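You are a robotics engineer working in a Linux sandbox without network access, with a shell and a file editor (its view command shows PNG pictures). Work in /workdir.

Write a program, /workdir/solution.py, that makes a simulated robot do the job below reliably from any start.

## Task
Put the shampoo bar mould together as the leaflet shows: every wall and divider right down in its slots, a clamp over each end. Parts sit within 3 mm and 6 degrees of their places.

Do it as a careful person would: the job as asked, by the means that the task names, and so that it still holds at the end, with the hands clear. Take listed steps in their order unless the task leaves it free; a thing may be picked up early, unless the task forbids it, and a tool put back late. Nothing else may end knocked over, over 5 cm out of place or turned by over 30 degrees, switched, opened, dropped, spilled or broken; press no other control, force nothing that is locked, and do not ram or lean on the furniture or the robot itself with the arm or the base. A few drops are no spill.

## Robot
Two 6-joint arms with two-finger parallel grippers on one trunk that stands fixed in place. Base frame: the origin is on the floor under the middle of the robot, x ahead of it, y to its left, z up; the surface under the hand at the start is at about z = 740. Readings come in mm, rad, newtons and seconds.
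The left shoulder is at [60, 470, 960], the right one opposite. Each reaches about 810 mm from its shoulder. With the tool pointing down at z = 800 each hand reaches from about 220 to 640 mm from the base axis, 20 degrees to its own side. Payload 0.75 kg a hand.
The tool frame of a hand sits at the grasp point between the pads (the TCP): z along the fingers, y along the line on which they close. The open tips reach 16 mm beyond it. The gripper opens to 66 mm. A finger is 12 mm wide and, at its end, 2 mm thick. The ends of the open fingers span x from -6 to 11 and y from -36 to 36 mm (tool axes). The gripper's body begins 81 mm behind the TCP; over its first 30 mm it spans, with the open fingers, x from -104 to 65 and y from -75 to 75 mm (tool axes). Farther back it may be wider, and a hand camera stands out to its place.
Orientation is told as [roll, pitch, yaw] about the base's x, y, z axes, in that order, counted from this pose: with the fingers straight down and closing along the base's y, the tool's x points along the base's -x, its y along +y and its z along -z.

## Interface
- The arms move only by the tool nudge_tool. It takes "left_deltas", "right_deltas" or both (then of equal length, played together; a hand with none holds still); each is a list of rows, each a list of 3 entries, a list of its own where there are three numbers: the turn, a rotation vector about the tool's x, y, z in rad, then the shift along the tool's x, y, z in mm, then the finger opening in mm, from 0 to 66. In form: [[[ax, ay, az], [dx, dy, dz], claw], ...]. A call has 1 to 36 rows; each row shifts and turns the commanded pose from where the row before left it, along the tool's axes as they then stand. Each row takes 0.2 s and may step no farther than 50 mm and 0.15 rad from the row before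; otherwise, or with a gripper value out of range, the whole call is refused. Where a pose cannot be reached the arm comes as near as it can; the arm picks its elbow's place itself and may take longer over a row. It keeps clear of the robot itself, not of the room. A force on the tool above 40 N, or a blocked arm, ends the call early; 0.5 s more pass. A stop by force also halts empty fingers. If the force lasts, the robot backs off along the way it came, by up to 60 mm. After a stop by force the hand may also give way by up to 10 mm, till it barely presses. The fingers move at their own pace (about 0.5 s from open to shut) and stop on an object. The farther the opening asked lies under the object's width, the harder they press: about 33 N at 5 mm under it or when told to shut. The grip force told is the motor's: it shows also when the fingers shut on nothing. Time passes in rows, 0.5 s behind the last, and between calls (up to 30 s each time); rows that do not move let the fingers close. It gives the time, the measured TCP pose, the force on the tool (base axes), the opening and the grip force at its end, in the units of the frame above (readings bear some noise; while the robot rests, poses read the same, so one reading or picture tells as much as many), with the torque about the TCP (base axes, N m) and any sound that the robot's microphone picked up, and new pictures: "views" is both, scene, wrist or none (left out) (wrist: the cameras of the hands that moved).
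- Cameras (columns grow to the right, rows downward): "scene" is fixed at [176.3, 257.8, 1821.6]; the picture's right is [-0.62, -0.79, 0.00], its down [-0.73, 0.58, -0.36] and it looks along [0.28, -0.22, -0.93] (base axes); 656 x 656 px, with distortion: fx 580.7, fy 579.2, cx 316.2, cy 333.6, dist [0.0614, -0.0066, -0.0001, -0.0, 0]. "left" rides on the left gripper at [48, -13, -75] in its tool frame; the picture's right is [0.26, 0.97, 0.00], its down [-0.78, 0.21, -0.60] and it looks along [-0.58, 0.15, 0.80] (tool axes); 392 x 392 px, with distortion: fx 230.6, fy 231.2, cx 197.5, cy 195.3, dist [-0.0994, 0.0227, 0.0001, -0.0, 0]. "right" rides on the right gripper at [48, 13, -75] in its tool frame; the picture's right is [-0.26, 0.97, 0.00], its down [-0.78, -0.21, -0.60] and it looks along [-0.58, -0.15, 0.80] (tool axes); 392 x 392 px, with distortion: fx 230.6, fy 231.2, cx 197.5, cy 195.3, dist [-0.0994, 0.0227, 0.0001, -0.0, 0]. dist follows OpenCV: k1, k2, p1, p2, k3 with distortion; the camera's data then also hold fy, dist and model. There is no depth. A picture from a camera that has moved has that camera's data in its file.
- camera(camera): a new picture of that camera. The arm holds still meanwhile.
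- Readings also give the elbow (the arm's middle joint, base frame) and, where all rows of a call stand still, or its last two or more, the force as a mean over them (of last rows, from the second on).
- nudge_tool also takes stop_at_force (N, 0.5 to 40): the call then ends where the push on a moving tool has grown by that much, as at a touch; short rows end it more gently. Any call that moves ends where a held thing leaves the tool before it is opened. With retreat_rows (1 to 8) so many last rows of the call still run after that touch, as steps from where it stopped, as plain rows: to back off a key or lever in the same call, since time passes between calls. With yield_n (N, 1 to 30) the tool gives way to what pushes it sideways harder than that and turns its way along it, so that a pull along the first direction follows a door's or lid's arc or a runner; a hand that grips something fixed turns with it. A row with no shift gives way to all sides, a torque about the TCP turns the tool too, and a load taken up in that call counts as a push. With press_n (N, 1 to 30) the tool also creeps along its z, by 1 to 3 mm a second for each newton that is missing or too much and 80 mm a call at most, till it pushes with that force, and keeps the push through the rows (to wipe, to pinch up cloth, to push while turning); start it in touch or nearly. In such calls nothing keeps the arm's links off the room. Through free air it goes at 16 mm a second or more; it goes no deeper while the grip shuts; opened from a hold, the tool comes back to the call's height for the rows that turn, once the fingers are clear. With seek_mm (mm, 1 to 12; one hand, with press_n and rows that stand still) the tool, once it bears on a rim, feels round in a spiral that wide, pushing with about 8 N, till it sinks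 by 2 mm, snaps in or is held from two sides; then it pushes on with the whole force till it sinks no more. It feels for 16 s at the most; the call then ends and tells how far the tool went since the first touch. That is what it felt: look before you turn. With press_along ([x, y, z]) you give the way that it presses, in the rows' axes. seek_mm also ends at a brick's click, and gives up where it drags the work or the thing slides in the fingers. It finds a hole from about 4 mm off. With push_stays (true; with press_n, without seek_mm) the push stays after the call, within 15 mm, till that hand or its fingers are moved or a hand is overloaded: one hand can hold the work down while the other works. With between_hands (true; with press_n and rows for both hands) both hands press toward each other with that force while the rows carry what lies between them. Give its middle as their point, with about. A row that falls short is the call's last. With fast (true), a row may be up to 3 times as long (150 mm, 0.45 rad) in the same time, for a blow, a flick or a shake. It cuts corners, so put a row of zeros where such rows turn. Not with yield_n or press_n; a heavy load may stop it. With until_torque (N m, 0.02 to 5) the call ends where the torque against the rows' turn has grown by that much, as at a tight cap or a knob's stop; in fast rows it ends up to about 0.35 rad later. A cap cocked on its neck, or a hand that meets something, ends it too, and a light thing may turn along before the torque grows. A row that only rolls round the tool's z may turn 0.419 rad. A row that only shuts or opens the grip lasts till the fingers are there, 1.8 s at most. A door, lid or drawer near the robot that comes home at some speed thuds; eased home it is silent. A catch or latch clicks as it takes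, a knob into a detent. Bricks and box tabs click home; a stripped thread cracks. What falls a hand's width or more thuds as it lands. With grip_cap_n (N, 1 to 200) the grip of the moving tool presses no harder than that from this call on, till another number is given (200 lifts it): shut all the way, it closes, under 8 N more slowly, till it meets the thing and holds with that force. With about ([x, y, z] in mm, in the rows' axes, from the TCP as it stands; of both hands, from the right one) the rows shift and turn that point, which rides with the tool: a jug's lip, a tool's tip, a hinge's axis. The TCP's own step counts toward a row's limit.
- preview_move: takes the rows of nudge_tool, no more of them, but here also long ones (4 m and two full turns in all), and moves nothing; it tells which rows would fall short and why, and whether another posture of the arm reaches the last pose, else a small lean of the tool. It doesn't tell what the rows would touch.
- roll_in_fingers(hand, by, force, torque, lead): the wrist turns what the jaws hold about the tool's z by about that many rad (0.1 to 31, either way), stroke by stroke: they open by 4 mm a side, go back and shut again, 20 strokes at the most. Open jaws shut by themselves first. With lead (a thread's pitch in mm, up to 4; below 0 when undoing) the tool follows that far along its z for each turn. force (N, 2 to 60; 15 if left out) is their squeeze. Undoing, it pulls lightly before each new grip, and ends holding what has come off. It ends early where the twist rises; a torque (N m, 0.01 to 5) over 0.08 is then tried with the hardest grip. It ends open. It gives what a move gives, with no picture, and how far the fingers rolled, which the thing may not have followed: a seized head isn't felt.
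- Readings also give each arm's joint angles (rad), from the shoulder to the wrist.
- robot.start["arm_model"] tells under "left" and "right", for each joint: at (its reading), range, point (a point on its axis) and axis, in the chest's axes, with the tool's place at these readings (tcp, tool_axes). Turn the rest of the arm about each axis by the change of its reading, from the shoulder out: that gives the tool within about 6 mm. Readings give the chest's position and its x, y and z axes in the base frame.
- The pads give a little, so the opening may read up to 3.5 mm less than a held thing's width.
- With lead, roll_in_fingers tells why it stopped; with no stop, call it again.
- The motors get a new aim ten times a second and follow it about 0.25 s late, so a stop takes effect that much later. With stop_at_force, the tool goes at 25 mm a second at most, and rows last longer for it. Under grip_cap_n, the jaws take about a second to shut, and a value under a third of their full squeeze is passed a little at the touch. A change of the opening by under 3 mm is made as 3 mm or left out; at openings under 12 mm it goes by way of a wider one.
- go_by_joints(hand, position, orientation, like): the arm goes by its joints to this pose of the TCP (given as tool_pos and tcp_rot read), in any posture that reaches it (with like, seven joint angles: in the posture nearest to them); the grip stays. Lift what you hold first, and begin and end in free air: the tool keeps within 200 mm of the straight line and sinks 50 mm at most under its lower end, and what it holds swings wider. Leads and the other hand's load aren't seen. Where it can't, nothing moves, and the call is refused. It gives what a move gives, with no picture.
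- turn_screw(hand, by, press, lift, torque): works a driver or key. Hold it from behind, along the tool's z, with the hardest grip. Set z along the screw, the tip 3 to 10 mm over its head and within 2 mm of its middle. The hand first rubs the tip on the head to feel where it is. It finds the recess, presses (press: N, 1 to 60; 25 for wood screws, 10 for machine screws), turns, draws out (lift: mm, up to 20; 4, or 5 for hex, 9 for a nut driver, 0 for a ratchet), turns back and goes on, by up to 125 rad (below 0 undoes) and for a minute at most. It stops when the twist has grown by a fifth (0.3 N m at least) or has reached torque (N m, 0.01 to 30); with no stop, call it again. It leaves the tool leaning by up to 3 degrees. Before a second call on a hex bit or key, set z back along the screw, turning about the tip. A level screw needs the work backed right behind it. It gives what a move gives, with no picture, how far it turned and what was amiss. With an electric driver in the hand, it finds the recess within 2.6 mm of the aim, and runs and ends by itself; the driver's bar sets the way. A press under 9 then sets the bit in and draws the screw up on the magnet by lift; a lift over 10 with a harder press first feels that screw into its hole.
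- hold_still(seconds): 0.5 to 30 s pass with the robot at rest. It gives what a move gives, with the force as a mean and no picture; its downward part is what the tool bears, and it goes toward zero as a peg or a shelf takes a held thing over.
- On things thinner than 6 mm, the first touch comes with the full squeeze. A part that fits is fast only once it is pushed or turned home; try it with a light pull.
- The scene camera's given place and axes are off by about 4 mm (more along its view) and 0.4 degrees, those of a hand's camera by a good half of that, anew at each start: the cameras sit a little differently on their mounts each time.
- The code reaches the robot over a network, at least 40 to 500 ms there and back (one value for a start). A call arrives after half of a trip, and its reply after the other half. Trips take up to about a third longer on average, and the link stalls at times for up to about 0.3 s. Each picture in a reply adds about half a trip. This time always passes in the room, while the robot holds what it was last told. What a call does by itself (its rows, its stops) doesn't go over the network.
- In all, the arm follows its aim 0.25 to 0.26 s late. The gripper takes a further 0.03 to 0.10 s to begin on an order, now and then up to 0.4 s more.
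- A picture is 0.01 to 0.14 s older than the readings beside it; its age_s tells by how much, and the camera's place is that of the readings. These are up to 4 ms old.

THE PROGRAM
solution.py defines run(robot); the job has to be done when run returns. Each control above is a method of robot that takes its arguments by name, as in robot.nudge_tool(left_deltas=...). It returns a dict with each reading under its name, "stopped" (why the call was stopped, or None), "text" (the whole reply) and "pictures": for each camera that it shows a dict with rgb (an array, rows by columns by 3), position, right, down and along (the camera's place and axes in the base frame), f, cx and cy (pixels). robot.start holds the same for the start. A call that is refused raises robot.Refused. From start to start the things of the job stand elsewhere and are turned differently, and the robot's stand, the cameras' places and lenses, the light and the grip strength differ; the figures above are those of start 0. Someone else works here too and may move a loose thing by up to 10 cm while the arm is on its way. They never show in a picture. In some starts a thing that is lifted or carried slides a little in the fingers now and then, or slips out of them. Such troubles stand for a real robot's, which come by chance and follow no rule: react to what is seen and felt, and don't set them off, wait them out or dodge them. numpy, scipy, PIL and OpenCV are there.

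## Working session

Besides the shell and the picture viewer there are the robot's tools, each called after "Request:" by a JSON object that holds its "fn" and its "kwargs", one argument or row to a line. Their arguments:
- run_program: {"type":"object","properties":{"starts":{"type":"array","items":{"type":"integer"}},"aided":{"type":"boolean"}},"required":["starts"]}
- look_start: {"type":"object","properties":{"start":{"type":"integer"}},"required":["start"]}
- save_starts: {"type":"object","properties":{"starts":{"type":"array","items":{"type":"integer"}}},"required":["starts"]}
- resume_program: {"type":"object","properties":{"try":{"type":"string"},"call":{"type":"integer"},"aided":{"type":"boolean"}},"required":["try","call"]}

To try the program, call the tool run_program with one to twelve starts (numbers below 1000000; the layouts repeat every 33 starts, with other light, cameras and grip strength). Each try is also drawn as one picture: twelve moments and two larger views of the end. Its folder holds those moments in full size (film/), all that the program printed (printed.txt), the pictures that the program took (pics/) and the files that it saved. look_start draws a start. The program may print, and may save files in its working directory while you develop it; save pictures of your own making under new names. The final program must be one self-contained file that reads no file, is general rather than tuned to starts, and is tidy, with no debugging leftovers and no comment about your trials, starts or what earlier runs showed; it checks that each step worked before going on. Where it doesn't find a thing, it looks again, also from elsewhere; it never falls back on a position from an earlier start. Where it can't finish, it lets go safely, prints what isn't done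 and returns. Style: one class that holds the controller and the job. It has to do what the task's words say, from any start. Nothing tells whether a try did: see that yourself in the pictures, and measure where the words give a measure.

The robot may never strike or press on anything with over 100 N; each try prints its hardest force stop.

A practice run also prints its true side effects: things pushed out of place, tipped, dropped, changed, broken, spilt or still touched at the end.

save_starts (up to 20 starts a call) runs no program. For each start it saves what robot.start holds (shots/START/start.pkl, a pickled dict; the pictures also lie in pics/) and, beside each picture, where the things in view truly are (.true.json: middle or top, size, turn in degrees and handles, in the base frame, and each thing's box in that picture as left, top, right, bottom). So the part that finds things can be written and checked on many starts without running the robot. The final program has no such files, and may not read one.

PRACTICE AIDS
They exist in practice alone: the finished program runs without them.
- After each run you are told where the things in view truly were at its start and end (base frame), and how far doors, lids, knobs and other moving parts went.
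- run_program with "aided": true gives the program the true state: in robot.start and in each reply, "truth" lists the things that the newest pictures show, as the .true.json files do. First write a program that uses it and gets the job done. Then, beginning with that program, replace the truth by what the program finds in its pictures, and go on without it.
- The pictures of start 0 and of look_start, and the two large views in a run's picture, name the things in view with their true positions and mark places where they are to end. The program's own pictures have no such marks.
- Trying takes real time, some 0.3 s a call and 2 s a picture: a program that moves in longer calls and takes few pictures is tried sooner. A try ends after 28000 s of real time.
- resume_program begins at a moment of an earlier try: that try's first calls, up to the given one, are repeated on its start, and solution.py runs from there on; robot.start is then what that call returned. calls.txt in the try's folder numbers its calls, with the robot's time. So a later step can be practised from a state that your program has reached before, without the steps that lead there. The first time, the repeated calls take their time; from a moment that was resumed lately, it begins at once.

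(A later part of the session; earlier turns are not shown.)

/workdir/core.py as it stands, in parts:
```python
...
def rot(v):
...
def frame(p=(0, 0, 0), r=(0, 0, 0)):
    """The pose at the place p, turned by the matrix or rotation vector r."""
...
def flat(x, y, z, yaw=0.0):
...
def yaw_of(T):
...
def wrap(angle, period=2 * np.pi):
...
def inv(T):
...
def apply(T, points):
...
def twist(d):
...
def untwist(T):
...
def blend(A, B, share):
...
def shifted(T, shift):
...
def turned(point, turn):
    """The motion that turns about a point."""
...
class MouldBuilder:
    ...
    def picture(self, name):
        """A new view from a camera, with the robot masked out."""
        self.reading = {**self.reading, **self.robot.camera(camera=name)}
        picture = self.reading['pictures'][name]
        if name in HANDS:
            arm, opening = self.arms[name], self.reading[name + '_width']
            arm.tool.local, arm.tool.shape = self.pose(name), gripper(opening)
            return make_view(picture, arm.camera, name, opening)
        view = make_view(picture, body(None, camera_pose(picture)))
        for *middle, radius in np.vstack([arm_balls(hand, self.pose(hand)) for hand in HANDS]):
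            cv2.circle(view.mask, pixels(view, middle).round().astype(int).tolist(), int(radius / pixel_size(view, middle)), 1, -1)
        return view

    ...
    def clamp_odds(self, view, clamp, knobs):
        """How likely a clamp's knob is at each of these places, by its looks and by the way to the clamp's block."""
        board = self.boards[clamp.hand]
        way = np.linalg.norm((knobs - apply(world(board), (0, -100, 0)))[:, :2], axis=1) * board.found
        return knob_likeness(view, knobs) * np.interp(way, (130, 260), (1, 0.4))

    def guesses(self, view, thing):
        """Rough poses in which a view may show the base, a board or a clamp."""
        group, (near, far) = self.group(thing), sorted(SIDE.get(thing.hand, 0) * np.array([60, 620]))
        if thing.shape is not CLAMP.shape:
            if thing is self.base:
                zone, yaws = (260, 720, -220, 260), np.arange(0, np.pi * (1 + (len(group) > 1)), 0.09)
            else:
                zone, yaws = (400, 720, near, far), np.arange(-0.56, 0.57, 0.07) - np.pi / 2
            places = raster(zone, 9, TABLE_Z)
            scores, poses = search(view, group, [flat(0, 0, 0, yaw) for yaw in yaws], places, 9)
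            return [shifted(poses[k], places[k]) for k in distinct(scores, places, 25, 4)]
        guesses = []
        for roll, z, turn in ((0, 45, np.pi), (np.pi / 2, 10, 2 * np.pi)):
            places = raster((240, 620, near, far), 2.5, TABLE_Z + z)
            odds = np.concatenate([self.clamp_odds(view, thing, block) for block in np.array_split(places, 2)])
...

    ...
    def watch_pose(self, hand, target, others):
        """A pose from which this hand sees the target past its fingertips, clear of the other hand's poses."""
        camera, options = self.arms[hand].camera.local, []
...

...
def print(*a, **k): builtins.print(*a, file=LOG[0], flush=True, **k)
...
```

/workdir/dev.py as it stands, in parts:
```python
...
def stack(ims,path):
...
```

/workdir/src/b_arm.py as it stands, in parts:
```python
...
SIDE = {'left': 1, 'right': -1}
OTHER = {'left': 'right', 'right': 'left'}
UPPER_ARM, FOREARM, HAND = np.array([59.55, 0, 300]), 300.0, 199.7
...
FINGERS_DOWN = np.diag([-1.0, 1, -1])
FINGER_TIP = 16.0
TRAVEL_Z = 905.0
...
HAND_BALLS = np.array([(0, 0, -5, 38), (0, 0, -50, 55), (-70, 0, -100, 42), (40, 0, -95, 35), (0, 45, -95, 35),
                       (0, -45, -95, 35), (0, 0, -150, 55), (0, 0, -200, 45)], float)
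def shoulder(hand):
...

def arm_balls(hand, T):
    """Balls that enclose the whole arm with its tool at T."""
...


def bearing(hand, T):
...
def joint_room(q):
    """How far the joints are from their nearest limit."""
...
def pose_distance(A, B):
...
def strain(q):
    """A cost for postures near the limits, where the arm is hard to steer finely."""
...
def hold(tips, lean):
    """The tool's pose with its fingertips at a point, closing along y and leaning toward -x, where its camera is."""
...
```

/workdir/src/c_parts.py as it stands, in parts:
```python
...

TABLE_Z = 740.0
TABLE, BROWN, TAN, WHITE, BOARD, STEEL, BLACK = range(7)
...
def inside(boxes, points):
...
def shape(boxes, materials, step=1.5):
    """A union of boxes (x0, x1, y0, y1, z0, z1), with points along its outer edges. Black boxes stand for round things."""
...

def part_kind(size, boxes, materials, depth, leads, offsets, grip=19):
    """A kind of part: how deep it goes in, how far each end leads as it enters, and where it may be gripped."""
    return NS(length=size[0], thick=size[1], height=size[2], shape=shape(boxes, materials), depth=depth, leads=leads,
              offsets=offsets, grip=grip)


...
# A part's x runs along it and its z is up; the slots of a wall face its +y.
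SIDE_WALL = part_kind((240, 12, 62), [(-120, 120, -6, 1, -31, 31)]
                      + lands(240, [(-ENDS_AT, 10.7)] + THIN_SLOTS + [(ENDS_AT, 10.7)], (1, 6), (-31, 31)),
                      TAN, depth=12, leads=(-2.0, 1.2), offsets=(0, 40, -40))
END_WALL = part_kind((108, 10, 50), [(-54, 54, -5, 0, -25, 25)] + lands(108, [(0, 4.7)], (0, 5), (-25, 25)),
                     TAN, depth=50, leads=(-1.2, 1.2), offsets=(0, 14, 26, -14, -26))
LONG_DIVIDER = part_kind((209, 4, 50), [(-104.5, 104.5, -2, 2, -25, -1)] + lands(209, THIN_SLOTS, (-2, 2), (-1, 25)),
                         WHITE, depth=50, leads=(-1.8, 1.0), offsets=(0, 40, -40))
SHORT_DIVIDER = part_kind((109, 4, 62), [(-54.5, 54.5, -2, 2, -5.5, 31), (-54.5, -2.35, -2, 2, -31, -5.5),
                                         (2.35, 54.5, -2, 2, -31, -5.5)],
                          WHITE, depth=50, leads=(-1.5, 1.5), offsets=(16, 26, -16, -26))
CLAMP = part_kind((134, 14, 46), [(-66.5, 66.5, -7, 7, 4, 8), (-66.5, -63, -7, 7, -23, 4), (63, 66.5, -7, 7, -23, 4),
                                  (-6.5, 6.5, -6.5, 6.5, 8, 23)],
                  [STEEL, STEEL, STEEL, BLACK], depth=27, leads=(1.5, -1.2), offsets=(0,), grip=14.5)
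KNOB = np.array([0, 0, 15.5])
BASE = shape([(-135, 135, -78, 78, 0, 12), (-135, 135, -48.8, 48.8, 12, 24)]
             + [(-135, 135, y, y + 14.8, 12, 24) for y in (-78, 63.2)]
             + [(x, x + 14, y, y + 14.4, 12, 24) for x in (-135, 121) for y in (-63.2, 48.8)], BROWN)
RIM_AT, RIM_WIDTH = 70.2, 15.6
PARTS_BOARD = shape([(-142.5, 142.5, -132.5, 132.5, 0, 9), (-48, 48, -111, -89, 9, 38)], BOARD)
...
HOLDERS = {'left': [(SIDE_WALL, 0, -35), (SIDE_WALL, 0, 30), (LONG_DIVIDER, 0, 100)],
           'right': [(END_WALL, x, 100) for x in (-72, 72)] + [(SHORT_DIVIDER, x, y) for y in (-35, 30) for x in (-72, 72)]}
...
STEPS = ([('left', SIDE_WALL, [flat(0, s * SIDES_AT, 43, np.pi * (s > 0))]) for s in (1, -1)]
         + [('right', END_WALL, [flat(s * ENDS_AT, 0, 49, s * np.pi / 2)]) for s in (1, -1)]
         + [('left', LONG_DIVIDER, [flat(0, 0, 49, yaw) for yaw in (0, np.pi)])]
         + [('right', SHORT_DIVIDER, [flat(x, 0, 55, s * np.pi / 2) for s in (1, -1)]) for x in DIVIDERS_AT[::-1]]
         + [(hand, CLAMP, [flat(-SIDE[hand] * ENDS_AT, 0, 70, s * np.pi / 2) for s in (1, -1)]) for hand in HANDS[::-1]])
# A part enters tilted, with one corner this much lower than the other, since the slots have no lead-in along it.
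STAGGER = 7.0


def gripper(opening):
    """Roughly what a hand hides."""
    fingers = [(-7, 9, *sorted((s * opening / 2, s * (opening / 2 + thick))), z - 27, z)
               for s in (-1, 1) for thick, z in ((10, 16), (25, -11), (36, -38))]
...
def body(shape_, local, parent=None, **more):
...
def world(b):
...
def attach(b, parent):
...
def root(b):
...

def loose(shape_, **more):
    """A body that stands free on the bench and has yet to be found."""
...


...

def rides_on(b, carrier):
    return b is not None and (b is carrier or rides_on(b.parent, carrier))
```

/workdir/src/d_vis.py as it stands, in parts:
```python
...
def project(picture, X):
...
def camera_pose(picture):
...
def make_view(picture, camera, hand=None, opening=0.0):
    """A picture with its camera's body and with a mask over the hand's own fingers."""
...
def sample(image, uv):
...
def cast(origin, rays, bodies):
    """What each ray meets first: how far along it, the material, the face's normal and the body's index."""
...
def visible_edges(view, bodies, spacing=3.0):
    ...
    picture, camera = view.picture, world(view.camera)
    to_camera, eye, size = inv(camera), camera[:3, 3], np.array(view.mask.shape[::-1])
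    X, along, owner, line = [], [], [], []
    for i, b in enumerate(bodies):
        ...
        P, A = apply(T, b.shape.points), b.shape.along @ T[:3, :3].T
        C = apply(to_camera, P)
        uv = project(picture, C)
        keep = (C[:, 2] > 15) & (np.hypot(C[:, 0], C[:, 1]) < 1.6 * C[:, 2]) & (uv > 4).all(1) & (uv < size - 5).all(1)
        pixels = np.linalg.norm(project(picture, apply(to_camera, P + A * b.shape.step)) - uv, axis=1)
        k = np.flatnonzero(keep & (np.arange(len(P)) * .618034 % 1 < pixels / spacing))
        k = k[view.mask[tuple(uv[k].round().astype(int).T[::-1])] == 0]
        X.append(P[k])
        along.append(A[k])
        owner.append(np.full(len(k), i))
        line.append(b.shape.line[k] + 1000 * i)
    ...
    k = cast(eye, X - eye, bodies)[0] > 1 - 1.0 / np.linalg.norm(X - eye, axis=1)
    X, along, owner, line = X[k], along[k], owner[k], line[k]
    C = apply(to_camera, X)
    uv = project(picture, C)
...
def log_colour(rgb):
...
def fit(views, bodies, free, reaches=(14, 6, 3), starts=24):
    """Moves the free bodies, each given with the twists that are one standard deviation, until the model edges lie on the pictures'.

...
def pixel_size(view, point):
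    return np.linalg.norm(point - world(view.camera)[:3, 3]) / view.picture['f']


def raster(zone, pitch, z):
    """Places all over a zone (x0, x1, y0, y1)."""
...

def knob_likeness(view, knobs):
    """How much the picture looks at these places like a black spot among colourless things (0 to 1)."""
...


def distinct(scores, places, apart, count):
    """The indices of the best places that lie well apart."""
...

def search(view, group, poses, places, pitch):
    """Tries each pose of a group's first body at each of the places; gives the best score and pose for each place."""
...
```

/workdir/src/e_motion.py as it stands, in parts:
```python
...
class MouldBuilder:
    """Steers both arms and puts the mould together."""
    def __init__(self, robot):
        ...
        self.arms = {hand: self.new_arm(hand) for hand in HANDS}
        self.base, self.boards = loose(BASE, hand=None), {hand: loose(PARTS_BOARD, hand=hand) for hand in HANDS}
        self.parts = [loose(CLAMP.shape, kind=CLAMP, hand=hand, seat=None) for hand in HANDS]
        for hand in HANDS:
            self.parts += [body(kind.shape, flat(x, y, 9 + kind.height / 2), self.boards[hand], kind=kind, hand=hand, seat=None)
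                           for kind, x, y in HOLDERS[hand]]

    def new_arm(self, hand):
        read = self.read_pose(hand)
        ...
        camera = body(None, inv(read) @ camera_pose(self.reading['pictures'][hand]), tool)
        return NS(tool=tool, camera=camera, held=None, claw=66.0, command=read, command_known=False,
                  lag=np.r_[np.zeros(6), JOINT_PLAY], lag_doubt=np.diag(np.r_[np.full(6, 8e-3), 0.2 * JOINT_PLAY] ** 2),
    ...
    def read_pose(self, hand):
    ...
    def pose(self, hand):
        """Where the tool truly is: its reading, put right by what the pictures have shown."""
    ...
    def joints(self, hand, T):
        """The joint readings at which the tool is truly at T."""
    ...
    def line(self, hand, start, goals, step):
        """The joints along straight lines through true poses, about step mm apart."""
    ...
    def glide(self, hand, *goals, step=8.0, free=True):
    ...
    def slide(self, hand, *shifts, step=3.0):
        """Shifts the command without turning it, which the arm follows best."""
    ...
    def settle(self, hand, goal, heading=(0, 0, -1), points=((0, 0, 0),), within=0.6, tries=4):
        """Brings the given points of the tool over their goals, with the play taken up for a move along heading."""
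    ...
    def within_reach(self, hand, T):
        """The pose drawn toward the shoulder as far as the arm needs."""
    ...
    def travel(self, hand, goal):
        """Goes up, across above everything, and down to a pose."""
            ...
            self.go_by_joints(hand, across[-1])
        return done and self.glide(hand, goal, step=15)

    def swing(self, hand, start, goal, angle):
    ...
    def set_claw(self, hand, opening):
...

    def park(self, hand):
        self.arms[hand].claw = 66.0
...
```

View /workdir/v/m.png

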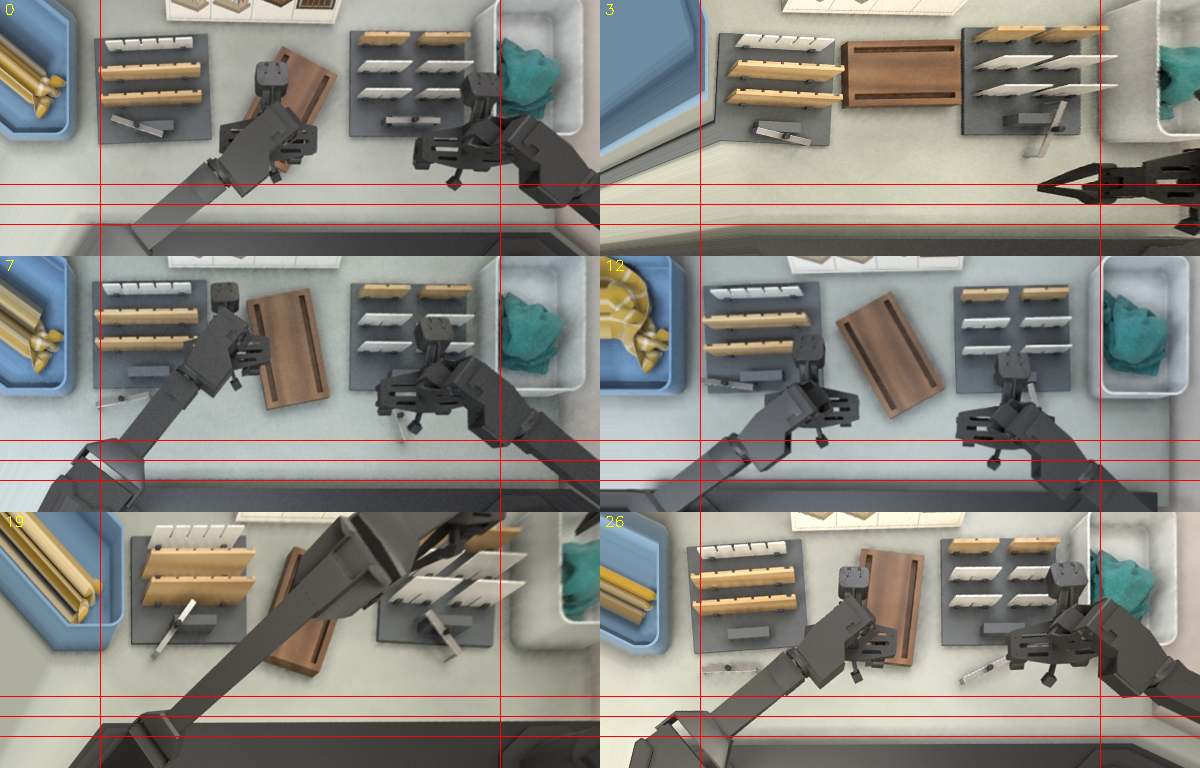

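```bash
cd /workdir && cp -r src /tmp/src_ctx3 && python - <<'E'
s=open('src/c_parts.py').read()
s=s.replace('''    return NS(length=size[0], thick=size[1], height=size[2], shape=shape(boxes, materials), depth=depth, leads=leads,
              offsets=offsets, grip=grip)''','''    foot = np.array([0, 0, -size[2] / 2])
    return NS(name=name, length=size[0], thick=size[1], height=size[2], shape=shape(boxes, materials), depth=depth,
              leads=leads, offsets=offsets, grip=grip, foot=foot, corners=foot + np.outer((-.5, .5), (size[0], 0, 0)))''')
s=s.replace("def part_kind(size,","def part_kind(name, size,")
s=s.replace("part_kind((240","part_kind('side wall', (240").replace("part_kind((108","part_kind('end wall', (108").replace("part_kind((209","part_kind('long divider', (209").replace("part_kind((109","part_kind('short divider', (109").replace("part_kind((134","part_kind('clamp', (134")
s=s.replace("leads=(-1.8, 1.0)","leads=(-1.8, 1.5)")
a=s.index("def loose(")
s=s[:a]+'''def rides_on(b, carrier):
    return b is not None and (b is carrier or rides_on(b.parent, carrier))


def loose(shape_, **more):
    """A body that stands free on the bench and has yet to be found."""
    return body(shape_, np.eye(4), found=False, doubt=5.0, **more)


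def level_freedom(b, shift, turn, sway=0.0):
    """The twists of a body that slides about on the bench, and that may also rise and tilt by a share of that."""
    back = world(b)[:3, :3].T
    return block_diag(shift * back * [1, 1, sway], turn * back * [sway, sway, 1])


def footed_freedom(kind, spreads):
    """The twists of a part that leans about its lower edge."""
    S = np.diag(np.array(spreads, float))
    S[1, 3] = -S[3, 3] * kind.height / 2
    return S


def lies_flat(T):
    return abs(T[2, 1]) > 0.7


def upright(part):
    """A part's pose without the sideways lean that its holder allows."""
    T = world(part)
    return T @ turned(part.kind.foot, (-np.arctan2(T[2, 1], T[2, 2]), 0, 0))


def require(condition, complaint):
    if not condition:
        raise RuntimeError(complaint)
'''
open('src/c_parts.py','w').write(s)

s=open('src/d_vis.py').read()
a=s.index("def knob_likeness("); b=s.index("def distinct(")
s=s[:a]+'''def in_sight(view, X):
    C = apply(inv(world(view.camera)), X)
    uv, size = project(view.picture, C), np.array(view.mask.shape[::-1])
    seen = (C[:, 2] > 15) & (np.hypot(C[:, 0], C[:, 1]) < 1.6 * C[:, 2]) & (uv > 4).all(1) & (uv < size - 5).all(1)
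    seen[seen] = view.mask[tuple(uv[seen].round().astype(int).T[::-1])] == 0
    return seen


def knob_likeness(view, knobs):
    """How much the picture looks at these places like a black spot among colourless things (0 to 1)."""
    uv, radius = pixels(view, knobs)[:, None], 7 / pixel_size(view, knobs)
    colour = cv2.GaussianBlur(log_colour(view.image), (0, 0), .35 * np.median(radius))
    light = colour[..., 0][view.mask == 0]
    colour -= np.median(colour[view.mask == 0][light >= np.percentile(light, 70)], 0)
    angles = np.arange(10) * np.pi / 5
    ring = sample(colour, uv + 1.9 * radius[:, None, None] * np.stack([np.cos(angles), np.sin(angles)], 1))
    spot = sample(colour, uv)
    contrast = np.tanh(np.maximum(ring[..., 0] - spot[..., 0], 0) / .4).mean(1)
    black = np.clip(-spot[:, 0, 0] - .3, 0, .6) / .6
    hue = np.linalg.norm(ring[..., 1:], axis=2).mean(1) + np.linalg.norm(spot[:, 0, 1:], axis=1)
    return contrast * black * np.clip(1.8 - 2 * hue, 0, 1) * in_sight(view, knobs)


'''+s[b:]
s=s.replace("np.linalg.norm(point - world(view.camera)[:3, 3]) / view.picture['f']","np.linalg.norm(point - world(view.camera)[:3, 3], axis=-1) / view.picture['f']")
s=s.replace('''        C = apply(to_camera, P)
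        uv = project(picture, C)
        keep = (C[:, 2] > 15) & (np.hypot(C[:, 0], C[:, 1]) < 1.6 * C[:, 2]) & (uv > 4).all(1) & (uv < size - 5).all(1)
        pixels = np.linalg.norm(project(picture, apply(to_camera, P + A * b.shape.step)) - uv, axis=1)
        k = np.flatnonzero(keep & (np.arange(len(P)) * .618034 % 1 < pixels / spacing))
        k = k[view.mask[tuple(uv[k].round().astype(int).T[::-1])] == 0]
''','''        length = np.linalg.norm(pixels(view, P + A * b.shape.step) - pixels(view, P), axis=1)
        k = in_sight(view, P) & (np.arange(len(P)) * .618034 % 1 < length / spacing)
''').replace("owner.append(np.full(len(k), i))","owner.append(np.full(k.sum(), i))")
s=s.replace("    to_camera, eye, size = inv(camera), camera[:3, 3], np.array(view.mask.shape[::-1])\n","    to_camera, eye = inv(camera), camera[:3, 3]\n")
s=s.replace("    X, along, owner, line = X[k], along[k], owner[k], line[k]\n","    X, along, owner, line = X[k], along[k], owner[k], line[k]\n")
open('src/d_vis.py','w').write(s)

s=open('src/e_motion.py').read()
a=s.index("        self.base, self.boards ="); b=s.index("    def new_arm")
s=s[:a]+'''        self.base, self.boards = loose(BASE, hand=None), {hand: loose(PARTS_BOARD, hand=hand) for hand in HANDS}
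        self.clamps = [loose(CLAMP.shape, kind=CLAMP, hand=hand, seat=None) for hand in HANDS]
        self.parts = self.clamps + [body(kind.shape, home, self.boards[hand], kind=kind, hand=hand, seat=None, home=home, doubt=0.5)
                                    for hand in HANDS for kind, x, y in HOLDERS[hand] for home in [flat(x, y, 9 + kind.height / 2)]]

'''+s[b:]
s=s.replace("held=None, claw","held=None, plan=None, claw")
s=s.replace('''        return done and self.glide(hand, goal, step=15)
''','''        require(done and self.glide(hand, goal, step=15), f'the {hand} arm was stopped on its way')
''')
a=s.index("    def park(")
s=s[:a]+'''    def lift(self, hand, height, step=8.0):
        return self.glide(hand, shifted(self.pose(hand), (0, 0, height)), step=step, free=False)

    def park(self, hand):
        """Takes a hand out of the way of the other one and of the scene camera."""
        arm = self.arms[hand]
        x, y, z = (130, 170, 970) if arm.held is None else (270, 300, 960)
        goal = flat(x, y * SIDE[hand], z) @ flat(0, 0, 0, -SIDE[hand] * (1.3 if arm.held is None else 0.7)) @ frame(r=FINGERS_DOWN)
        if pose_distance(goal, self.pose(hand)) > 40:
            self.travel(hand, goal)

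'''
open('src/e_motion.py','w').write(s)
E
cat > src/f_find.py <<'E'
    # ------------------------------------------------------------ looking

    def picture(self, name):
        """A new view from a camera, with the robot masked out."""
        self.reading = {**self.reading, **self.robot.camera(camera=name)}
        picture = self.reading['pictures'][name]
        if name in HANDS:
            arm, opening = self.arms[name], self.reading[name + '_width']
            arm.tool.local, arm.tool.shape = self.pose(name), gripper(opening)
            return make_view(picture, arm.camera, name, opening)
        view = make_view(picture, body(None, camera_pose(picture)))
        for *middle, radius in np.vstack([arm_balls(hand, self.pose(hand)) for hand in HANDS]):
            cv2.circle(view.mask, pixels(view, middle).round().astype(int).tolist(), int(radius / pixel_size(view, middle)), 1, -1)
        return view

    def bodies(self):
        """The things whose places are known."""
        return [b for b in (self.base, *self.boards.values(), *self.parts) if root(b).found]

    def tools(self):
        return [arm.tool for arm in self.arms.values()]

    def group(self, thing):
        return [thing] + [p for p in self.parts if p.parent is thing]

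    def clarity(self, thing):
        """The share of a thing's edges that the last fit has found."""
        group = self.group(thing)
        return sum(b.hits for b in group) / (sum(b.seen for b in group) + 5)

    def freedom(self, b):
        """The twists by which a body may be off its supposed pose."""
        if b.parent is None:
            return level_freedom(b, b.doubt, 0.012 * b.doubt, 0.5 * (b.shape is CLAMP.shape))
        if b.parent is self.base:
            sunk = b.doubt * (b.seat is None)
            return footed_freedom(b.kind, (0.6, 0.3 + 0.2 * sunk, sunk, 0.015, 0.008 * sunk, 0.003))
        if b.parent.shape is PARTS_BOARD:
            return footed_freedom(b.kind, (1.5, 0.7, 0, 0.3 / b.kind.thick, 0, 0.006))
        return np.diag([2 * b.doubt, 1.0, 2 * b.doubt, 0.008, 0.025 * b.doubt, 0.008])

    def tool_doubt(self, hand):
        """How far a tool may be off its supposed pose, by how near to it earlier pictures were taken."""
        arm = self.arms[hand]
        ways = [pose_distance(T, arm.tool.local) for T, _, _ in arm.sightings] or [1e3]
        return min(7, 0.8 + 0.02 * min(ways) + min(2.5, 0.03 * ways[-1]))

    def look(self, hands, *things):
        """Fits these hands and all that is near the things to new pictures; tells whether the things were recognised."""
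        views, middle = [self.picture(hand) for hand in hands], world(things[0])[:3, 3]
        near = [b for b in self.bodies() if any(np.linalg.norm(world(c)[:3, 3] - middle) < 260 for c in self.group(b))]
        for part in near:
            if part.parent is self.base and part.seat is not None:
                part.local = blend(part.seat, part.local, 0.5)
        movers = [self.arms[hand].tool for hand in hands] + near
        doubts = [self.tool_doubt(hand) for hand in hands]
        freedoms = [np.diag(np.repeat([doubt, 0.005 * doubt if self.arms[hand].sightings else 0.06], 3))
                    for hand, doubt in zip(hands, doubts)] + [self.freedom(b) for b in near]
        doubt, before, fits = max(doubts + [1.5 * thing.doubt for thing in things]), [b.local for b in movers], []
        for stretch in (1, 3):
            reaches = (40, 16, 6, 3) if doubt * stretch > 3 else (20, 8, 4, 3) if doubt > 2 else (8, 4, 3)
            wide = [S * (stretch if b.shape.points.size == 0 or any(rides_on(t, b) for t in things) else 1) for b, S in zip(movers, freedoms)]
            fit(views, near + self.tools(), list(zip(movers, wide)), reaches)
            fits.append((min(map(self.clarity, things)), [b.local for b in movers]))
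            for b, T in zip(movers, before):
                b.local = T
            if fits[-1][0] > 0.7:
                break
        clarity, poses = fits[-1] if fits[-1][0] > fits[0][0] + 0.04 else fits[0]
        if clarity < 0.55:
            return False
        for b, T in zip(movers, poses):
            b.local = T
        for thing in things:
            thing.doubt = root(thing).doubt = 0.7
        for hand in hands:
            arm, read = self.arms[hand], self.read_pose(hand)
            arm.shift, arm.turn = arm.tool.local[:3, 3] - read[:3, 3], arm.tool.local[:3, :3] @ read[:3, :3].T
            arm.sightings.append((arm.tool.local, arm.shift, arm.turn))
        return True

    def confirm(self, hand, thing):
        """Looks at a thing, which has to be sought anew if it is not where it should be."""
        if not self.look([hand], thing):
            root(thing).found = False
            raise RuntimeError(f'the {thing.name} is not where it was')

    def view_pose(self, hand, target, distance):
        """A pose from which a hand sees the target between its open fingers."""
        T = flat(0, 0, 0, bearing(hand, frame(target))) @ hold((0, 0, 0), -0.15)
        T = shifted(T, target - apply(T @ self.arms[hand].camera.local, (0, 0.05 * distance, distance)))
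        return self.within_reach(hand, shifted(T, (0, 0, max(0, TRAVEL_Z - 20 - T[2, 3]))))

    def watch_pose(self, hand, target, others):
        """A pose from which this hand sees the target past its fingertips, clear of the other hand's poses."""
        camera, options = self.arms[hand].camera.local, []
        theirs = np.vstack([apply(T, HAND_BALLS[:, :3]) for T in others])
        radii = HAND_BALLS[:, 3:] + np.tile(HAND_BALLS[:, 3], len(others))
        for lean, distance in itertools.product((0.3, 0.45, 0.6, 0.75, 0.9), range(190, 380, 10)):
            T = flat(0, 0, 0, bearing(hand, frame(target))) @ hold((0, 0, 0), lean)
            T = shifted(T, target - apply(T @ camera, distance * np.array([0.05 * SIDE[hand], -0.38, 0.92])))
            room = (np.linalg.norm(apply(T, HAND_BALLS[:, :3])[:, None] - theirs, axis=2) - radii).min()
            faults = max(0, 25 - room) + max(0, 862 - T[2, 3]) + 200 * max(0, 0.08 - joint_room(self.joints(hand, T)))
            options.append((distance + 20 * faults + 80 * lean, T))
        return min(options, key=lambda o: o[0])[1]

    # ------------------------------------------------------------ finding

    def rested(self, thing, T):
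        """A pose brought down onto the table; that of a clamp may also come to rest on a board or its block."""
        if thing.shape is not CLAMP.shape:
            return flat(T[0, 3], T[1, 3], TABLE_Z, yaw_of(T))
        lying, s = lies_flat(T), np.linspace(-65, 65, 27)
        T = flat(T[0, 3], T[1, 3], 0, yaw_of(T)) @ frame(r=(np.sign(T[2, 1]) * np.pi / 2 * lying, 0, 0))
        sky = T[:3, 3] + (0, 0, 1e5)
        rays = apply(T, np.outer(s, (1, 0, 0))) - sky
        ground = np.maximum(sky[2] + cast(sky, rays, [b for b in self.boards.values() if b.found])[0] * rays[:, 2], TABLE_Z)
        pitches = np.linspace(-0.25, 0.25, 51)
        heights = (ground + (7 if lying else np.where(np.abs(s) > 62, 23, -4)) + np.outer(pitches, s)).max(1)
        k = np.argmin(heights + np.abs(pitches))
        return frame((T[0, 3], T[1, 3], heights[k]), rot(pitches[k] * np.cross((0, 0, 1), T[:3, 0])) @ T[:3, :3])

    def zone(self, thing):
        """The part of the bench (x0, x1, y0, y1) on which a thing's middle is sought."""
        if thing is self.base:
            return 260, 720, -220, 260
        return (400 if thing.shape is PARTS_BOARD else 240), 720, *sorted(SIDE[thing.hand] * np.array([60, 580]))

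    def clamp_odds(self, view, clamp, knobs):
        """How likely a clamp's knob is at each of these places, by its looks and by the way to the clamp's block."""
        board = self.boards[clamp.hand]
        way = np.linalg.norm((knobs - apply(world(board), (0, -100, 0)))[:, :2], axis=1) * board.found
        return knob_likeness(view, knobs) * np.interp(way, (130, 260), (1, 0.4))

    def guesses(self, view, thing):
        """Rough poses in which a view may show the base, a board or a clamp."""
        group, guesses = self.group(thing), []
        if thing.shape is not CLAMP.shape:
            yaws = np.arange(0, np.pi * (1 + (len(group) > 1)), 0.09) if thing is self.base else np.arange(-2.2, -0.93, 0.07)
            places = raster(self.zone(thing), 9, TABLE_Z)
            places = places[in_sight(unmasked(view), places)]
            if len(places):
                scores, poses = search(view, group, [flat(0, 0, 0, yaw) for yaw in yaws], places, 9)
                guesses = [shifted(poses[k], places[k]) for k in distinct(scores, places, 25, 4)]
            return guesses
        for roll, z, turn in ((0, 45, np.pi), (np.pi / 2, 10, 2 * np.pi)):
            places = raster(self.zone(thing), 3, TABLE_Z + z)
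            odds = self.clamp_odds(view, thing, places)
            poses = [flat(0, 0, 0, yaw) @ frame(r=(roll, 0, 0)) @ frame(-KNOB) for yaw in np.arange(0, turn, 0.07)]
            for spot in distinct(odds, places, 10, 8):
                close = places[spot] + raster((-4, 5, -4, 5), 2, 0)
                scores, best = search(view, group, poses, close, 4)
                guesses.append(shifted(best[scores.argmax()], close[scores.argmax()]))
        return guesses

    def candidates(self, view, thing):
        """The poses in which a view may show a loose thing, with their merits, the best first."""
        group, clamp, before, found = self.group(thing), thing.shape is CLAMP.shape, thing.local, []
        view = NS(**{**vars(view), 'mask': view.mask.copy()})
        for b in self.bodies() if clamp else ():
            points = apply(world(b), b.shape.points)
            points = points[in_sight(unmasked(view), points)]
            if b.shape is not PARTS_BOARD and len(points):
                cv2.fillPoly(view.mask, [cv2.convexHull(pixels(view, points).round().astype(np.int32))], 1)
        for T in self.guesses(view, thing):
            eye, rest = world(view.camera)[:3, 3], self.rested(thing, T)
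            thing.local = shifted(rest, (rest[2, 3] - T[2, 3]) * (T[:3, 3] - eye) / (T[2, 3] - eye[2]) * [1, 1, 0])
            spread = (3, 0.04) if clamp else (8, 0.06)
            fit([view], group, [(thing, level_freedom(thing, *spread, 0.6))], (round(spread[0] * 2 / pixel_size(view, T[:3, 3])), 4, 3))
            merit = sum(b.hits for b in group) / (sum(b.seen for b in group) + 20)
            if clamp:
                merit *= self.clamp_odds(view, thing, apply(thing.local, [KNOB]))[0] ** 0.25
            found.append((merit, self.rested(thing, thing.local)))
        thing.local = before
        return sorted(found, key=lambda f: -f[0])

    def seek(self, thing, scene):
        """Finds a loose thing: in the scene's picture if that shows it well, else from close by, likely places first."""
        clamp, found, visited = thing.shape is CLAMP.shape, self.candidates(scene, thing), []
        hand = next(hand for hand in (thing.hand or 'left', *HANDS) if self.arms[hand].held is None)
        board = self.boards[thing.hand or hand]
        middle = apply(world(board), (0, -140, 0)) if clamp and board.found else raster(self.zone(thing), 20, TABLE_Z).mean(0)
        targets = [T[:3, 3] for _, T in found[:3]] + sorted(middle + raster((-100, 101, -100, 101), 100, 0),
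                                                            key=lambda place: np.linalg.norm(place - middle))
        if clamp:
            found = []
        while not found or found[0][0] < (0.6 if clamp else 0.75):
            targets = [place for place in targets if all(np.linalg.norm(place - seen) > 45 for seen in visited)]
            require(targets, f'the {thing.name} is not to be found')
            visited.append(targets[0])
            self.arms[hand].claw = 66.0
            self.travel(hand, self.view_pose(hand, targets[0], 200 if clamp else 330))
            if board.found:
                self.look([hand], board)
            found = self.candidates(self.picture(hand), thing)
        thing.local, thing.found, thing.doubt = found[0][1], True, 5.0

    def survey(self):
        """Finds what is needed and has no known place."""
        lost = [b for b in (self.base, *self.boards.values(), *self.clamps) if not root(b).found]
        if lost:
            for hand in HANDS:
                self.park(hand)
            scene = self.picture('scene')
            for thing in lost:
                if thing.shape is not PARTS_BOARD or len(self.group(thing)) > 1:
                    self.seek(thing, scene)

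E
cat > src/g_job.py <<'E'
    # ------------------------------------------------------------ making room

    def room_round(self, thing, T):
        """The free space on the bench round a thing, if it stood at T."""
        others = [b for b in self.bodies() if b.parent is None and b is not thing]
        outline = np.vstack([apply(inv(T) @ world(b), b.shape.points[::5]) for b in others] + [np.full(3, 1e3)])
        beyond = np.abs(outline[:, :2]) - thing.shape.boxes[:, 1, :2].max(0)
        return (np.linalg.norm(np.maximum(beyond, 0), axis=1) + np.minimum(beyond.max(1), 0)).min()

    def hand_room(self, T, thing):
        """The free space round a hand's body at T, whose fingers are at a thing."""
        balls, radii = apply(T, HAND_BALLS[2:, :3]), HAND_BALLS[2:, 3]
        points = np.vstack([apply(world(b), b.shape.points[::7]) for b in self.bodies() if b is not thing])
        ground = np.where(balls[:, 0] - radii < DECK_X, DECK_Z, TABLE_Z)
        return (np.minimum(np.linalg.norm(balls[:, None] - points, axis=2).min(1), balls[:, 2] - ground) - radii).min()

    def free_places(self, hand, thing):
        """Poses on the bare table near a hand that leave room for a thing."""
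        places = [flat(x, y * SIDE[hand], TABLE_Z, yaw) for x in range(270, 400, 30) for y in range(170, 480, 40)
                  for yaw in np.arange(0, 2 * np.pi, np.pi / 8)]
        return [T for T in places if self.room_round(thing, T) > 25]

    def pull(self, hand, thing, grip, width, route):
        """Grips the base or a board, or a part that stands on it, and slides it along a route."""
        arm = self.arms[hand]
        arm.claw = 66.0
        self.travel(hand, self.within_reach(hand, shifted(world(thing) @ grip, (0, 0, 120))))
        self.confirm(hand, thing)
        self.glide(hand, shifted(world(thing) @ grip, (0, 0, 55)), step=15)
        self.confirm(hand, thing)
        rim = width == RIM_WIDTH
        arm.claw = width + (8 if rim else 24)
        self.settle(hand, shifted(world(thing) @ grip, (0, 0, 14)), within=0.9)
        self.slide(hand, (0, 0, -14))
        require(abs(self.set_claw(hand, 0.0) - width + 0.5) < 2.5, f'the {thing.name} is not in the fingers')
        grip, lead = inv(world(thing)) @ self.pose(hand), np.zeros(6)
        # The arm and the grip give, so the hand leads by as much as the thing is seen to trail.
        for T in route + route[-1:] * 2:
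            goal, held = T @ grip, inv(self.pose(hand)) @ world(thing)
            self.glide(hand, frame(goal[:3, 3] + lead[:3], rot(lead[3:]) @ goal[:3, :3]), step=6, free=False)
            thing.local, thing.doubt = self.rested(thing, self.pose(hand) @ held), 5.0
            self.confirm(hand, thing)
            miss = np.r_[(goal - world(thing) @ grip)[:2, 3], 0, 0, 0, wrap(yaw_of(T) - yaw_of(world(thing)))]
            lead = np.clip(lead + 0.7 * miss, *np.outer((-1, 1), (35, 35, 0, 0, 0, 0.35 if rim else 0.1)))
        self.glide(hand, blend(self.pose(hand), world(thing) @ grip, 0.7), free=False)
        self.set_claw(hand, width + (7 if rim else 14))
        self.lift(hand, 50)
        arm.claw, thing.doubt = 66.0, 5.0
        self.lift(hand, 70, step=20)
        self.confirm(hand, thing)

    def draw_board_near(self, hand):
        """Pulls a board toward the robot, if parts on it are beyond the arm's reach."""
        board, start = self.boards[hand], world(self.boards[hand])
        parts, toward = self.group(board)[1:], (shoulder(hand) - start[:3, 3]) * [1, 0.3, 0]
        for way in range(0, 160, 10):
            board.local = goal = shifted(start, way * toward / np.linalg.norm(toward))
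            tilts = [min(self.tilt_to_take(hand, p, grip) for grip, _ in self.grips(p.kind)) for p in parts]
            if max(tilts, default=0) <= (MOST_TILT if way == 0 else 0.8 * MOST_TILT):
                break
        board.local = start
        if way:
            grips = [(p.home @ flat(0, 0, 0, flip) @ hold((offset * (p.kind.length / 2 - 12), 0, 20 - p.kind.height / 2), lean), p)
                     for p in parts for flip in (0, np.pi) for offset in (-1, 0, 1) for lean in (0, 0.2, 0.4)]
            grip, part = min(grips, key=lambda g: 0.02 * abs(apply(g[0], (0, 0, FINGER_TIP))[0]) + 0.01 * g[0][1, 3]
                             + max(strain(self.joints(hand, T @ g[0])) for T in (start, goal)))
            self.pull(hand, board, grip, part.kind.thick, [blend(start, goal, k / 3) for k in (1, 2, 3)])
            self.park(hand)

    def base_route(self, goal):
        """Poses that take the base to the goal with the most room to spare."""
        start = world(self.base)
        turn, routes = wrap(yaw_of(goal) - yaw_of(start)), []
        for early, aside, part in itertools.product((0, 0.25, 0.5, 0.75), (-30, -15, 0, 15, 30), (0, 0.3, 0.7, 1)):
            x, y = (start[:2, 3] * (1 - early) + goal[:2, 3] * early) + (0, aside)
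            middle = flat(x, y, TABLE_Z, yaw_of(start) + part * turn)
            route = [blend(A, B, k / 4) for A, B in ((start, middle), (middle, goal)) for k in range(1, 5)]
            room = min(15, *[self.room_round(self.base, T) for T in route])
            routes.append((room - 0.05 * (pose_distance(start, middle) + pose_distance(middle, goal)), route))
        return max(routes, key=lambda r: r[0])[1]

    def draw_base_near(self):
        """Slides the base, by a rim or by a side wall that stands in it, to where both arms work well."""
        base, walls = self.base, [p for p in self.group(self.base)[1:] if p.kind is SIDE_WALL]
        if len(self.group(base)) == 1 and abs(wrap(yaw_of(base.local) - WORK_YAW)) > np.pi / 2:
            base.local = base.local @ flat(0, 0, 0, np.pi)
        x, y = base.local[:2, 3]
        if 310 < x < 410 and -60 < y < 100 and abs(wrap(yaw_of(base.local) - WORK_YAW)) < 0.22:
            return
        places = [flat(x, y, TABLE_Z, WORK_YAW + yaw) for x in (360, 375, 390) for y in range(-40, 90, 10) for yaw in (-0.05, 0.05)]
        goal = min(places, key=lambda T: 0.25 * T[0, 3] + 0.15 * abs(T[1, 3]) - min(self.room_round(base, T), 35))
        handles = [(p.local[1, 3], 52, SIDE_WALL.thick) for p in walls] or [(s * RIM_AT, 17, RIM_WIDTH) for s in (-1, 1)]
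        options = [(abs(lean - 0.2) + 0.006 * offset + 0.3 * (hand == 'right'), hand, width,
                    frame((0, y, 0), (0, 0, np.pi * (hand == 'right'))) @ hold((-offset, 0, z), lean))
                   for hand in HANDS if self.arms[hand].held is None for y, z, width in handles
                   for offset in (0, 40, 80) for lean in (0.1, 0.2, 0.3, 0.45, 0.6)]
        _, hand, width, grip = min(options, key=lambda o: o[0] + max(strain(self.joints(o[1], T @ o[3])) for T in (base.local, goal)))
        self.park(OTHER[hand])
        self.pull(hand, base, grip, width, self.base_route(goal))

    # ------------------------------------------------------------ taking a part

    @staticmethod
    def grips(kind):
        """The tool's poses on a part, each with a cost."""
        return [(flat(0, 0, 0, flip) @ hold((-offset, 0, kind.height / 2 - kind.grip), lean),
                 1.2 * abs(lean - 0.3) + 0.008 * abs(offset - 10) + 0.5 * (lean < 0))
                for flip in (0, np.pi) for lean in np.radians(range(-24, 37, 6)) for offset in kind.offsets]

    def tilted(self, hand, part, tilt):
        """A part's pose when it is tilted on its lower edge toward the arm's shoulder."""
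        T = upright(part)
        return T @ turned(part.kind.foot, (tilt * np.sign(T[:3, 1] @ (T[:3, 3] - shoulder(hand))), 0, 0))

    def tilt_to_take(self, hand, part, grip):
        """How far a part has to tilt in its holder for the arm to reach this grip on it."""
        for tilt in np.linspace(0, 0.27, 16):
            q = self.joints(hand, self.tilted(hand, part, tilt) @ grip)
            if abs(q[5]) > 2.8 or wrist_reach(q) > 640:
                break
            if joint_room(q) > 0:
                return tilt
        return np.inf

    def plan(self, hand, part, seats):
        """The easiest way to take a part from where it stands to one of these poses on the base."""
        kind, options = part.kind, []
        for grip, cost in self.grips(kind):
            strains = [max(strain(self.joints(hand, shifted(world(self.base) @ seat @ grip, (0, 0, z)))) for z in (0, kind.depth + 15))
                       for seat in seats]
            tilt = self.tilt_to_take(hand, part, grip) if min(strains) < 50 else np.inf
            if tilt < np.inf:
                options.append(NS(cost=cost + min(strains) + 14 * tilt + 200 * max(0, tilt - 0.12), grip=grip, tilt=tilt,
                                  seat=seats[np.argmin(strains)], near_end=np.sign(grip[0, 0])))
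        return min(options, key=lambda o: o.cost, default=NS(cost=np.inf))

    def hover(self, hand, goal, height=65):
        """Goes to where the camera sees the whole of what is to be gripped at the goal."""
        self.arms[hand].claw = 66.0
        self.travel(hand, self.within_reach(hand, shifted(goal, (0, 0, height) + 35 * goal[:3, 0] * [1, 1, 0])))

    def grasp(self, hand, part, goal, opening, supposed):
        """Closes the fingers at the goal on a part, which they bring into the supposed pose, and lifts it."""
        arm, rise = self.arms[hand], 32 + part.kind.depth * (part.parent is self.base)
        arm.claw = min(66.0, opening)
        self.glide(hand, shifted(goal, (0, 0, 30)), step=12)
        self.settle(hand, goal, within=1.2, tries=3)
        self.set_claw(hand, 0.0)
        require(self.grips_well(hand, part), f'the {part.name} is not in the fingers')
        missed = untwist(inv(goal) @ self.pose(hand)) * [1, 0, 1, 0, 1, 0]
        part.parent, part.local, part.doubt, arm.held = arm.tool, inv(goal @ twist(missed)) @ supposed, 2.0, part
        self.lift(hand, rise, step=6)

    def grips_well(self, hand, part):
        return max(1.2, part.kind.thick - 4.5) < self.reading[hand + '_width'] < part.kind.thick + 2.5

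    def pick(self, hand, part, seats):
        """Takes a part, while the other hand goes to watch the place for it."""
        kind, plan = part.kind, None
        while True:
            last, plan = plan, self.plan(hand, part, seats)
            require(plan.cost < np.inf, f'the {part.name} is out of reach')
            taken = self.tilted(hand, part, plan.tilt)
            if last and pose_distance(taken @ plan.grip, self.pose(hand)) < 150:
                break
            self.hover(hand, taken @ plan.grip)
            self.post_watcher(OTHER[hand], part, plan)
            self.confirm(hand, part)
        lean = abs(untwist(inv(taken) @ world(part))[3])
        opening = kind.thick + (14 if part.parent is self.base else 22 + 2 * kind.height * lean)
        self.arms[hand].plan = plan
        self.grasp(hand, part, taken @ plan.grip, opening, taken)

    def post_watcher(self, hand, part, plan):
        seat = world(self.base) @ plan.seat
        watch = self.watch_pose(hand, apply(seat, part.kind.foot + (0, 0, part.kind.depth)),
                                [shifted(seat @ plan.grip, (0, 0, z)) for z in (0, 45, 90)])
        if pose_distance(watch, self.pose(hand)) > 25:
            self.arms[hand].claw = 66.0
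            self.travel(hand, watch)
            self.confirm(hand, self.base)

    def stand_up(self, hand, clamp):
        """Takes a lying clamp by its knob and stands it on the table; where it is hemmed in, it is first laid down in the open."""
        self.arms[hand].claw = 66.0
        self.travel(hand, self.view_pose(hand, world(clamp)[:3, 3], 170))
        self.confirm(hand, clamp)
        up, places, options = np.sign(world(clamp)[2, 1]), self.free_places(hand, clamp), []
        for flip, lean in itertools.product((1, -1), (-0.7, -0.61, 0, 0.87, 0.96)):
            level = frame(KNOB + (0, 0, 1.5), np.array([(0, 0, -flip * up), (flip, 0, 0), (0, -up, 0)]).T @ np.diag([-1, 1, -1])[::-1][::-1])
            options.append(level)
        raise RuntimeError('lying clamp')

    # ------------------------------------------------------------ putting a part in

    def watch(self, hand, part, doubt):
        """Looks with both hands at a held part and at the base."""
        part.doubt = max(part.doubt * (part.doubt > 1), doubt)
        require(self.grips_well(hand, part), f'the {part.name} has slipped out of the fingers')
        if not self.look([OTHER[hand], hand], part, self.base):
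            self.confirm(OTHER[hand], self.base)
            raise RuntimeError(f'the {part.name} is not seen in the fingers')

    def aim(self, part, seat):
        """The seat in the room, shifted and turned as the walls that take the part's ends stand."""
        mouths, moves = apply(seat, part.kind.corners + (0, 0, part.kind.depth - 3)), np.zeros((2, 3))
        for wall in self.group(self.base)[1:]:
            if wall.seat is not None and wall.kind.thick > 5:
                near = inside(wall.shape.boxes + [[-7], [7]], apply(inv(wall.seat), mouths))
                moves[near] = (apply(wall.local @ inv(wall.seat), mouths) - mouths)[near] @ seat[:3, :3]
        return world(self.base) @ seat @ flat(*moves.mean(0)[:2], 0, (moves[1, 1] - moves[0, 1]) / part.kind.length)

    def misses(self, part, seat):
        """How far a part's two lower corners are from their places, along it, across it and up."""
        return apply(inv(world(self.base) @ seat) @ world(part), part.kind.corners) - part.kind.corners

    def entry(self, part, plan, rise, dither=(0, 0)):
        """The tool's pose with the part's first corner rise mm above the slots, on the slanted way into them."""
        kind, end = part.kind, plan.near_end
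        lead = kind.leads[0] - rise * (kind.leads[1] - kind.leads[0]) / STAGGER
        tilt = turned(kind.foot + (end * kind.length / 2, 0, 0), (0, end * STAGGER / kind.length, 0))
        return self.aim(part, plan.seat) @ frame((end * lead + dither[0], dither[1], kind.depth + rise)) @ tilt @ inv(part.local)

    def enter(self, hand, part, plan, dither):
        """Leads a held part's lower corners into their slots one after the other, and tells whether both are in."""
        self.settle(hand, self.entry(part, plan, 10, dither), within=1.2, tries=2)
        self.watch(hand, part, 0.4)
        way = (self.entry(part, plan, -STAGGER) - self.entry(part, plan, 4))[:3, 3]
        self.settle(hand, self.entry(part, plan, 4, dither), way / 10, apply(part.local, part.kind.corners))
        self.slide(hand, way, (0, 0, -5))
        self.watch(hand, part, 1.0)
        misses = self.misses(part, plan.seat)
        return misses[:, 2].max() < part.kind.depth - 2 and np.abs(misses[:, :2]).max() < 4

    def lower(self, hand, part, plan):
        """Lets a held part down its slots, moving it about where it catches."""
        wiggles, wiggle = itertools.cycle(WIGGLES), (0, 0)
        for _ in range(16):
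            height = self.misses(part, plan.seat)[:, 2].mean()
            goal = max(height - 13, -3)
            self.glide(hand, self.aim(part, plan.seat) @ frame((*wiggle, goal)) @ inv(part.local), step=4, free=False)
            sunk = height - self.misses(part, plan.seat)[:, 2].mean()
            if height - sunk < 1.5:
                return
            wiggle = next(wiggles) if sunk < 0.4 * (height - goal) else (0, 0)

    def sits_well(self, part, seat):
        misses = self.misses(part, seat)
        return np.abs(misses).max() < 2.7 and misses[:, 2].mean() < 2 and np.linalg.norm(untwist(inv(seat) @ part.local)[3:]) < 0.09

    def insert(self, hand, part):
        """Puts the held part into its place, lets go, and checks that it sits right down."""
        arm = self.arms[hand]
        plan = arm.plan
        self.post_watcher(OTHER[hand], part, plan)
        over = self.entry(part, plan, 10)
        self.travel(hand, shifted(over, (0, 0, max(15, TRAVEL_Z - 20 - over[2, 3]))))
        self.watch(hand, part, 2.0)
        for dither in DITHERS:
            if self.enter(hand, part, plan, dither):
                break
            self.lift(hand, 26)
        else:
            raise RuntimeError(f'the {part.name} does not go into its slots')
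        self.lower(hand, part, plan)
        self.set_claw(hand, part.kind.thick + 14)
        attach(part, self.base)
        arm.held, part.doubt = None, 3.0
        self.lift(hand, 35)
        self.check_seat(hand, part, plan.seat)

    def check_seat(self, hand, part, seat):
        """Looks whether a part that has been let go sits right down. It may have dropped into its place on its own."""
        for T in (seat, part.local):
            part.local = T
            if self.look([OTHER[hand], hand], part, self.base) and self.sits_well(part, seat):
                part.seat = seat
                part.local = seat @ twist(untwist(inv(seat) @ part.local) * [1, 1, 0, 1, 0, 1])
                return
        raise RuntimeError(f'the {part.name} does not sit right down')

    # ------------------------------------------------------------ the job

    def choose(self, hand, kind, seats):
        """The part to fit next: one that is under way, else the one that leaves the easiest work."""
        waiting = [p for p in self.parts if p.kind is kind and p.hand == hand and p.seat is None]
        begun = [p for p in waiting if p.parent is self.base or p is self.arms[hand].held]
        if begun or len(waiting) == 1:
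            return (begun or waiting)[0]
        last = [s for _, k, s in STEPS if k is kind][-1]
        costs = [self.plan(hand, p, seats).cost + (self.plan(hand, waiting[p is waiting[0]], last).cost if len(waiting) == 2 else 0)
                 for p in waiting]
        return waiting[np.argmin(costs)]

    def fit_part(self, hand, kind, seats):
        self.survey()
        if self.arms[hand].held is None:
            for side in HANDS:
                self.draw_board_near(side)
        self.draw_base_near()
        part = self.choose(hand, kind, seats)
        while self.arms[hand].held is None and lies_flat(world(part)):
            self.stand_up(hand, part)
        if self.arms[hand].held is None:
            self.pick(hand, part, seats)
        self.insert(hand, part)

    def draw_back(self, hand):
        """Frees a hand after a setback and raises it, with its part if it still has one."""
        arm = self.arms[hand]
        if arm.held is not None and not self.grips_well(hand, arm.held):
            arm.held.parent, arm.held.found, arm.held = None, False, None
        if arm.held is None and arm.claw == 0:
            self.set_claw(hand, self.reading[hand + '_width'] + 10)
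        self.lift(hand, max(0, TRAVEL_Z - self.pose(hand)[2, 3]))

    def persist(self, step, *arguments):
        """Tries a step until it has worked, and gives the last setback if it never does."""
        for _ in range(TRIES):
            try:
                return step(*arguments)
            except (RuntimeError, self.robot.Refused) as setback:
                complaint = str(setback)
                for hand in HANDS:
                    self.draw_back(hand)
        return complaint

    def build(self):
        for number, step in enumerate(STEPS):
            complaint = self.persist(self.fit_part, *step)
            if complaint:
                print(f'Not done, as {complaint}:', ', '.join(kind.name for _, kind, _ in STEPS[number:]))
                break
        for hand in HANDS:
            self.persist(self.park, hand)


def run(robot):
    MouldBuilder(robot).build()
E
python - <<'E'
import re
s=open('/workdir/src/c_parts.py').read()
s=s.replace('''STAGGER = 7.0
''','''STAGGER = 7.0
# Shifts along and across a part for further tries at its slots, and for freeing it where it catches in them.
DITHERS = ((0, 0), (0, 0), (1, 0), (-1, 0), (0, 1), (0, -1))
WIGGLES = ((2.5, 0), (-2.5, 0), (0, 2.5), (0, -2.5), (4.5, 0), (-4.5, 0))
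WORK_YAW, MOST_TILT, TRIES = -0.9, 0.165, 5
''')
s=s.replace("TABLE_Z = 740.0","TABLE_Z, DECK_X, DECK_Z = 740.0, 190.0, 835.0")
open('/workdir/src/c_parts.py','w').write(s)
s=open('/workdir/src/b_arm.py').read()
s=s.replace('''def arm_balls(''','''def wrist_reach(q):
    """How far the wrist is from the shoulder."""
    return np.linalg.norm(UPPER_ARM + FOREARM * rot((0, q[2], 0))[:, 2])


def arm_balls(''')
open('/workdir/src/b_arm.py','w').write(s)
E
grep -n "wrist_reach" src/*.py
```

```text
src/b_arm.py:35:def wrist_reach(q):
src/g_job.py:119:            if abs(q[5]) > 2.8 or wrist_reach(q) > 640:
```

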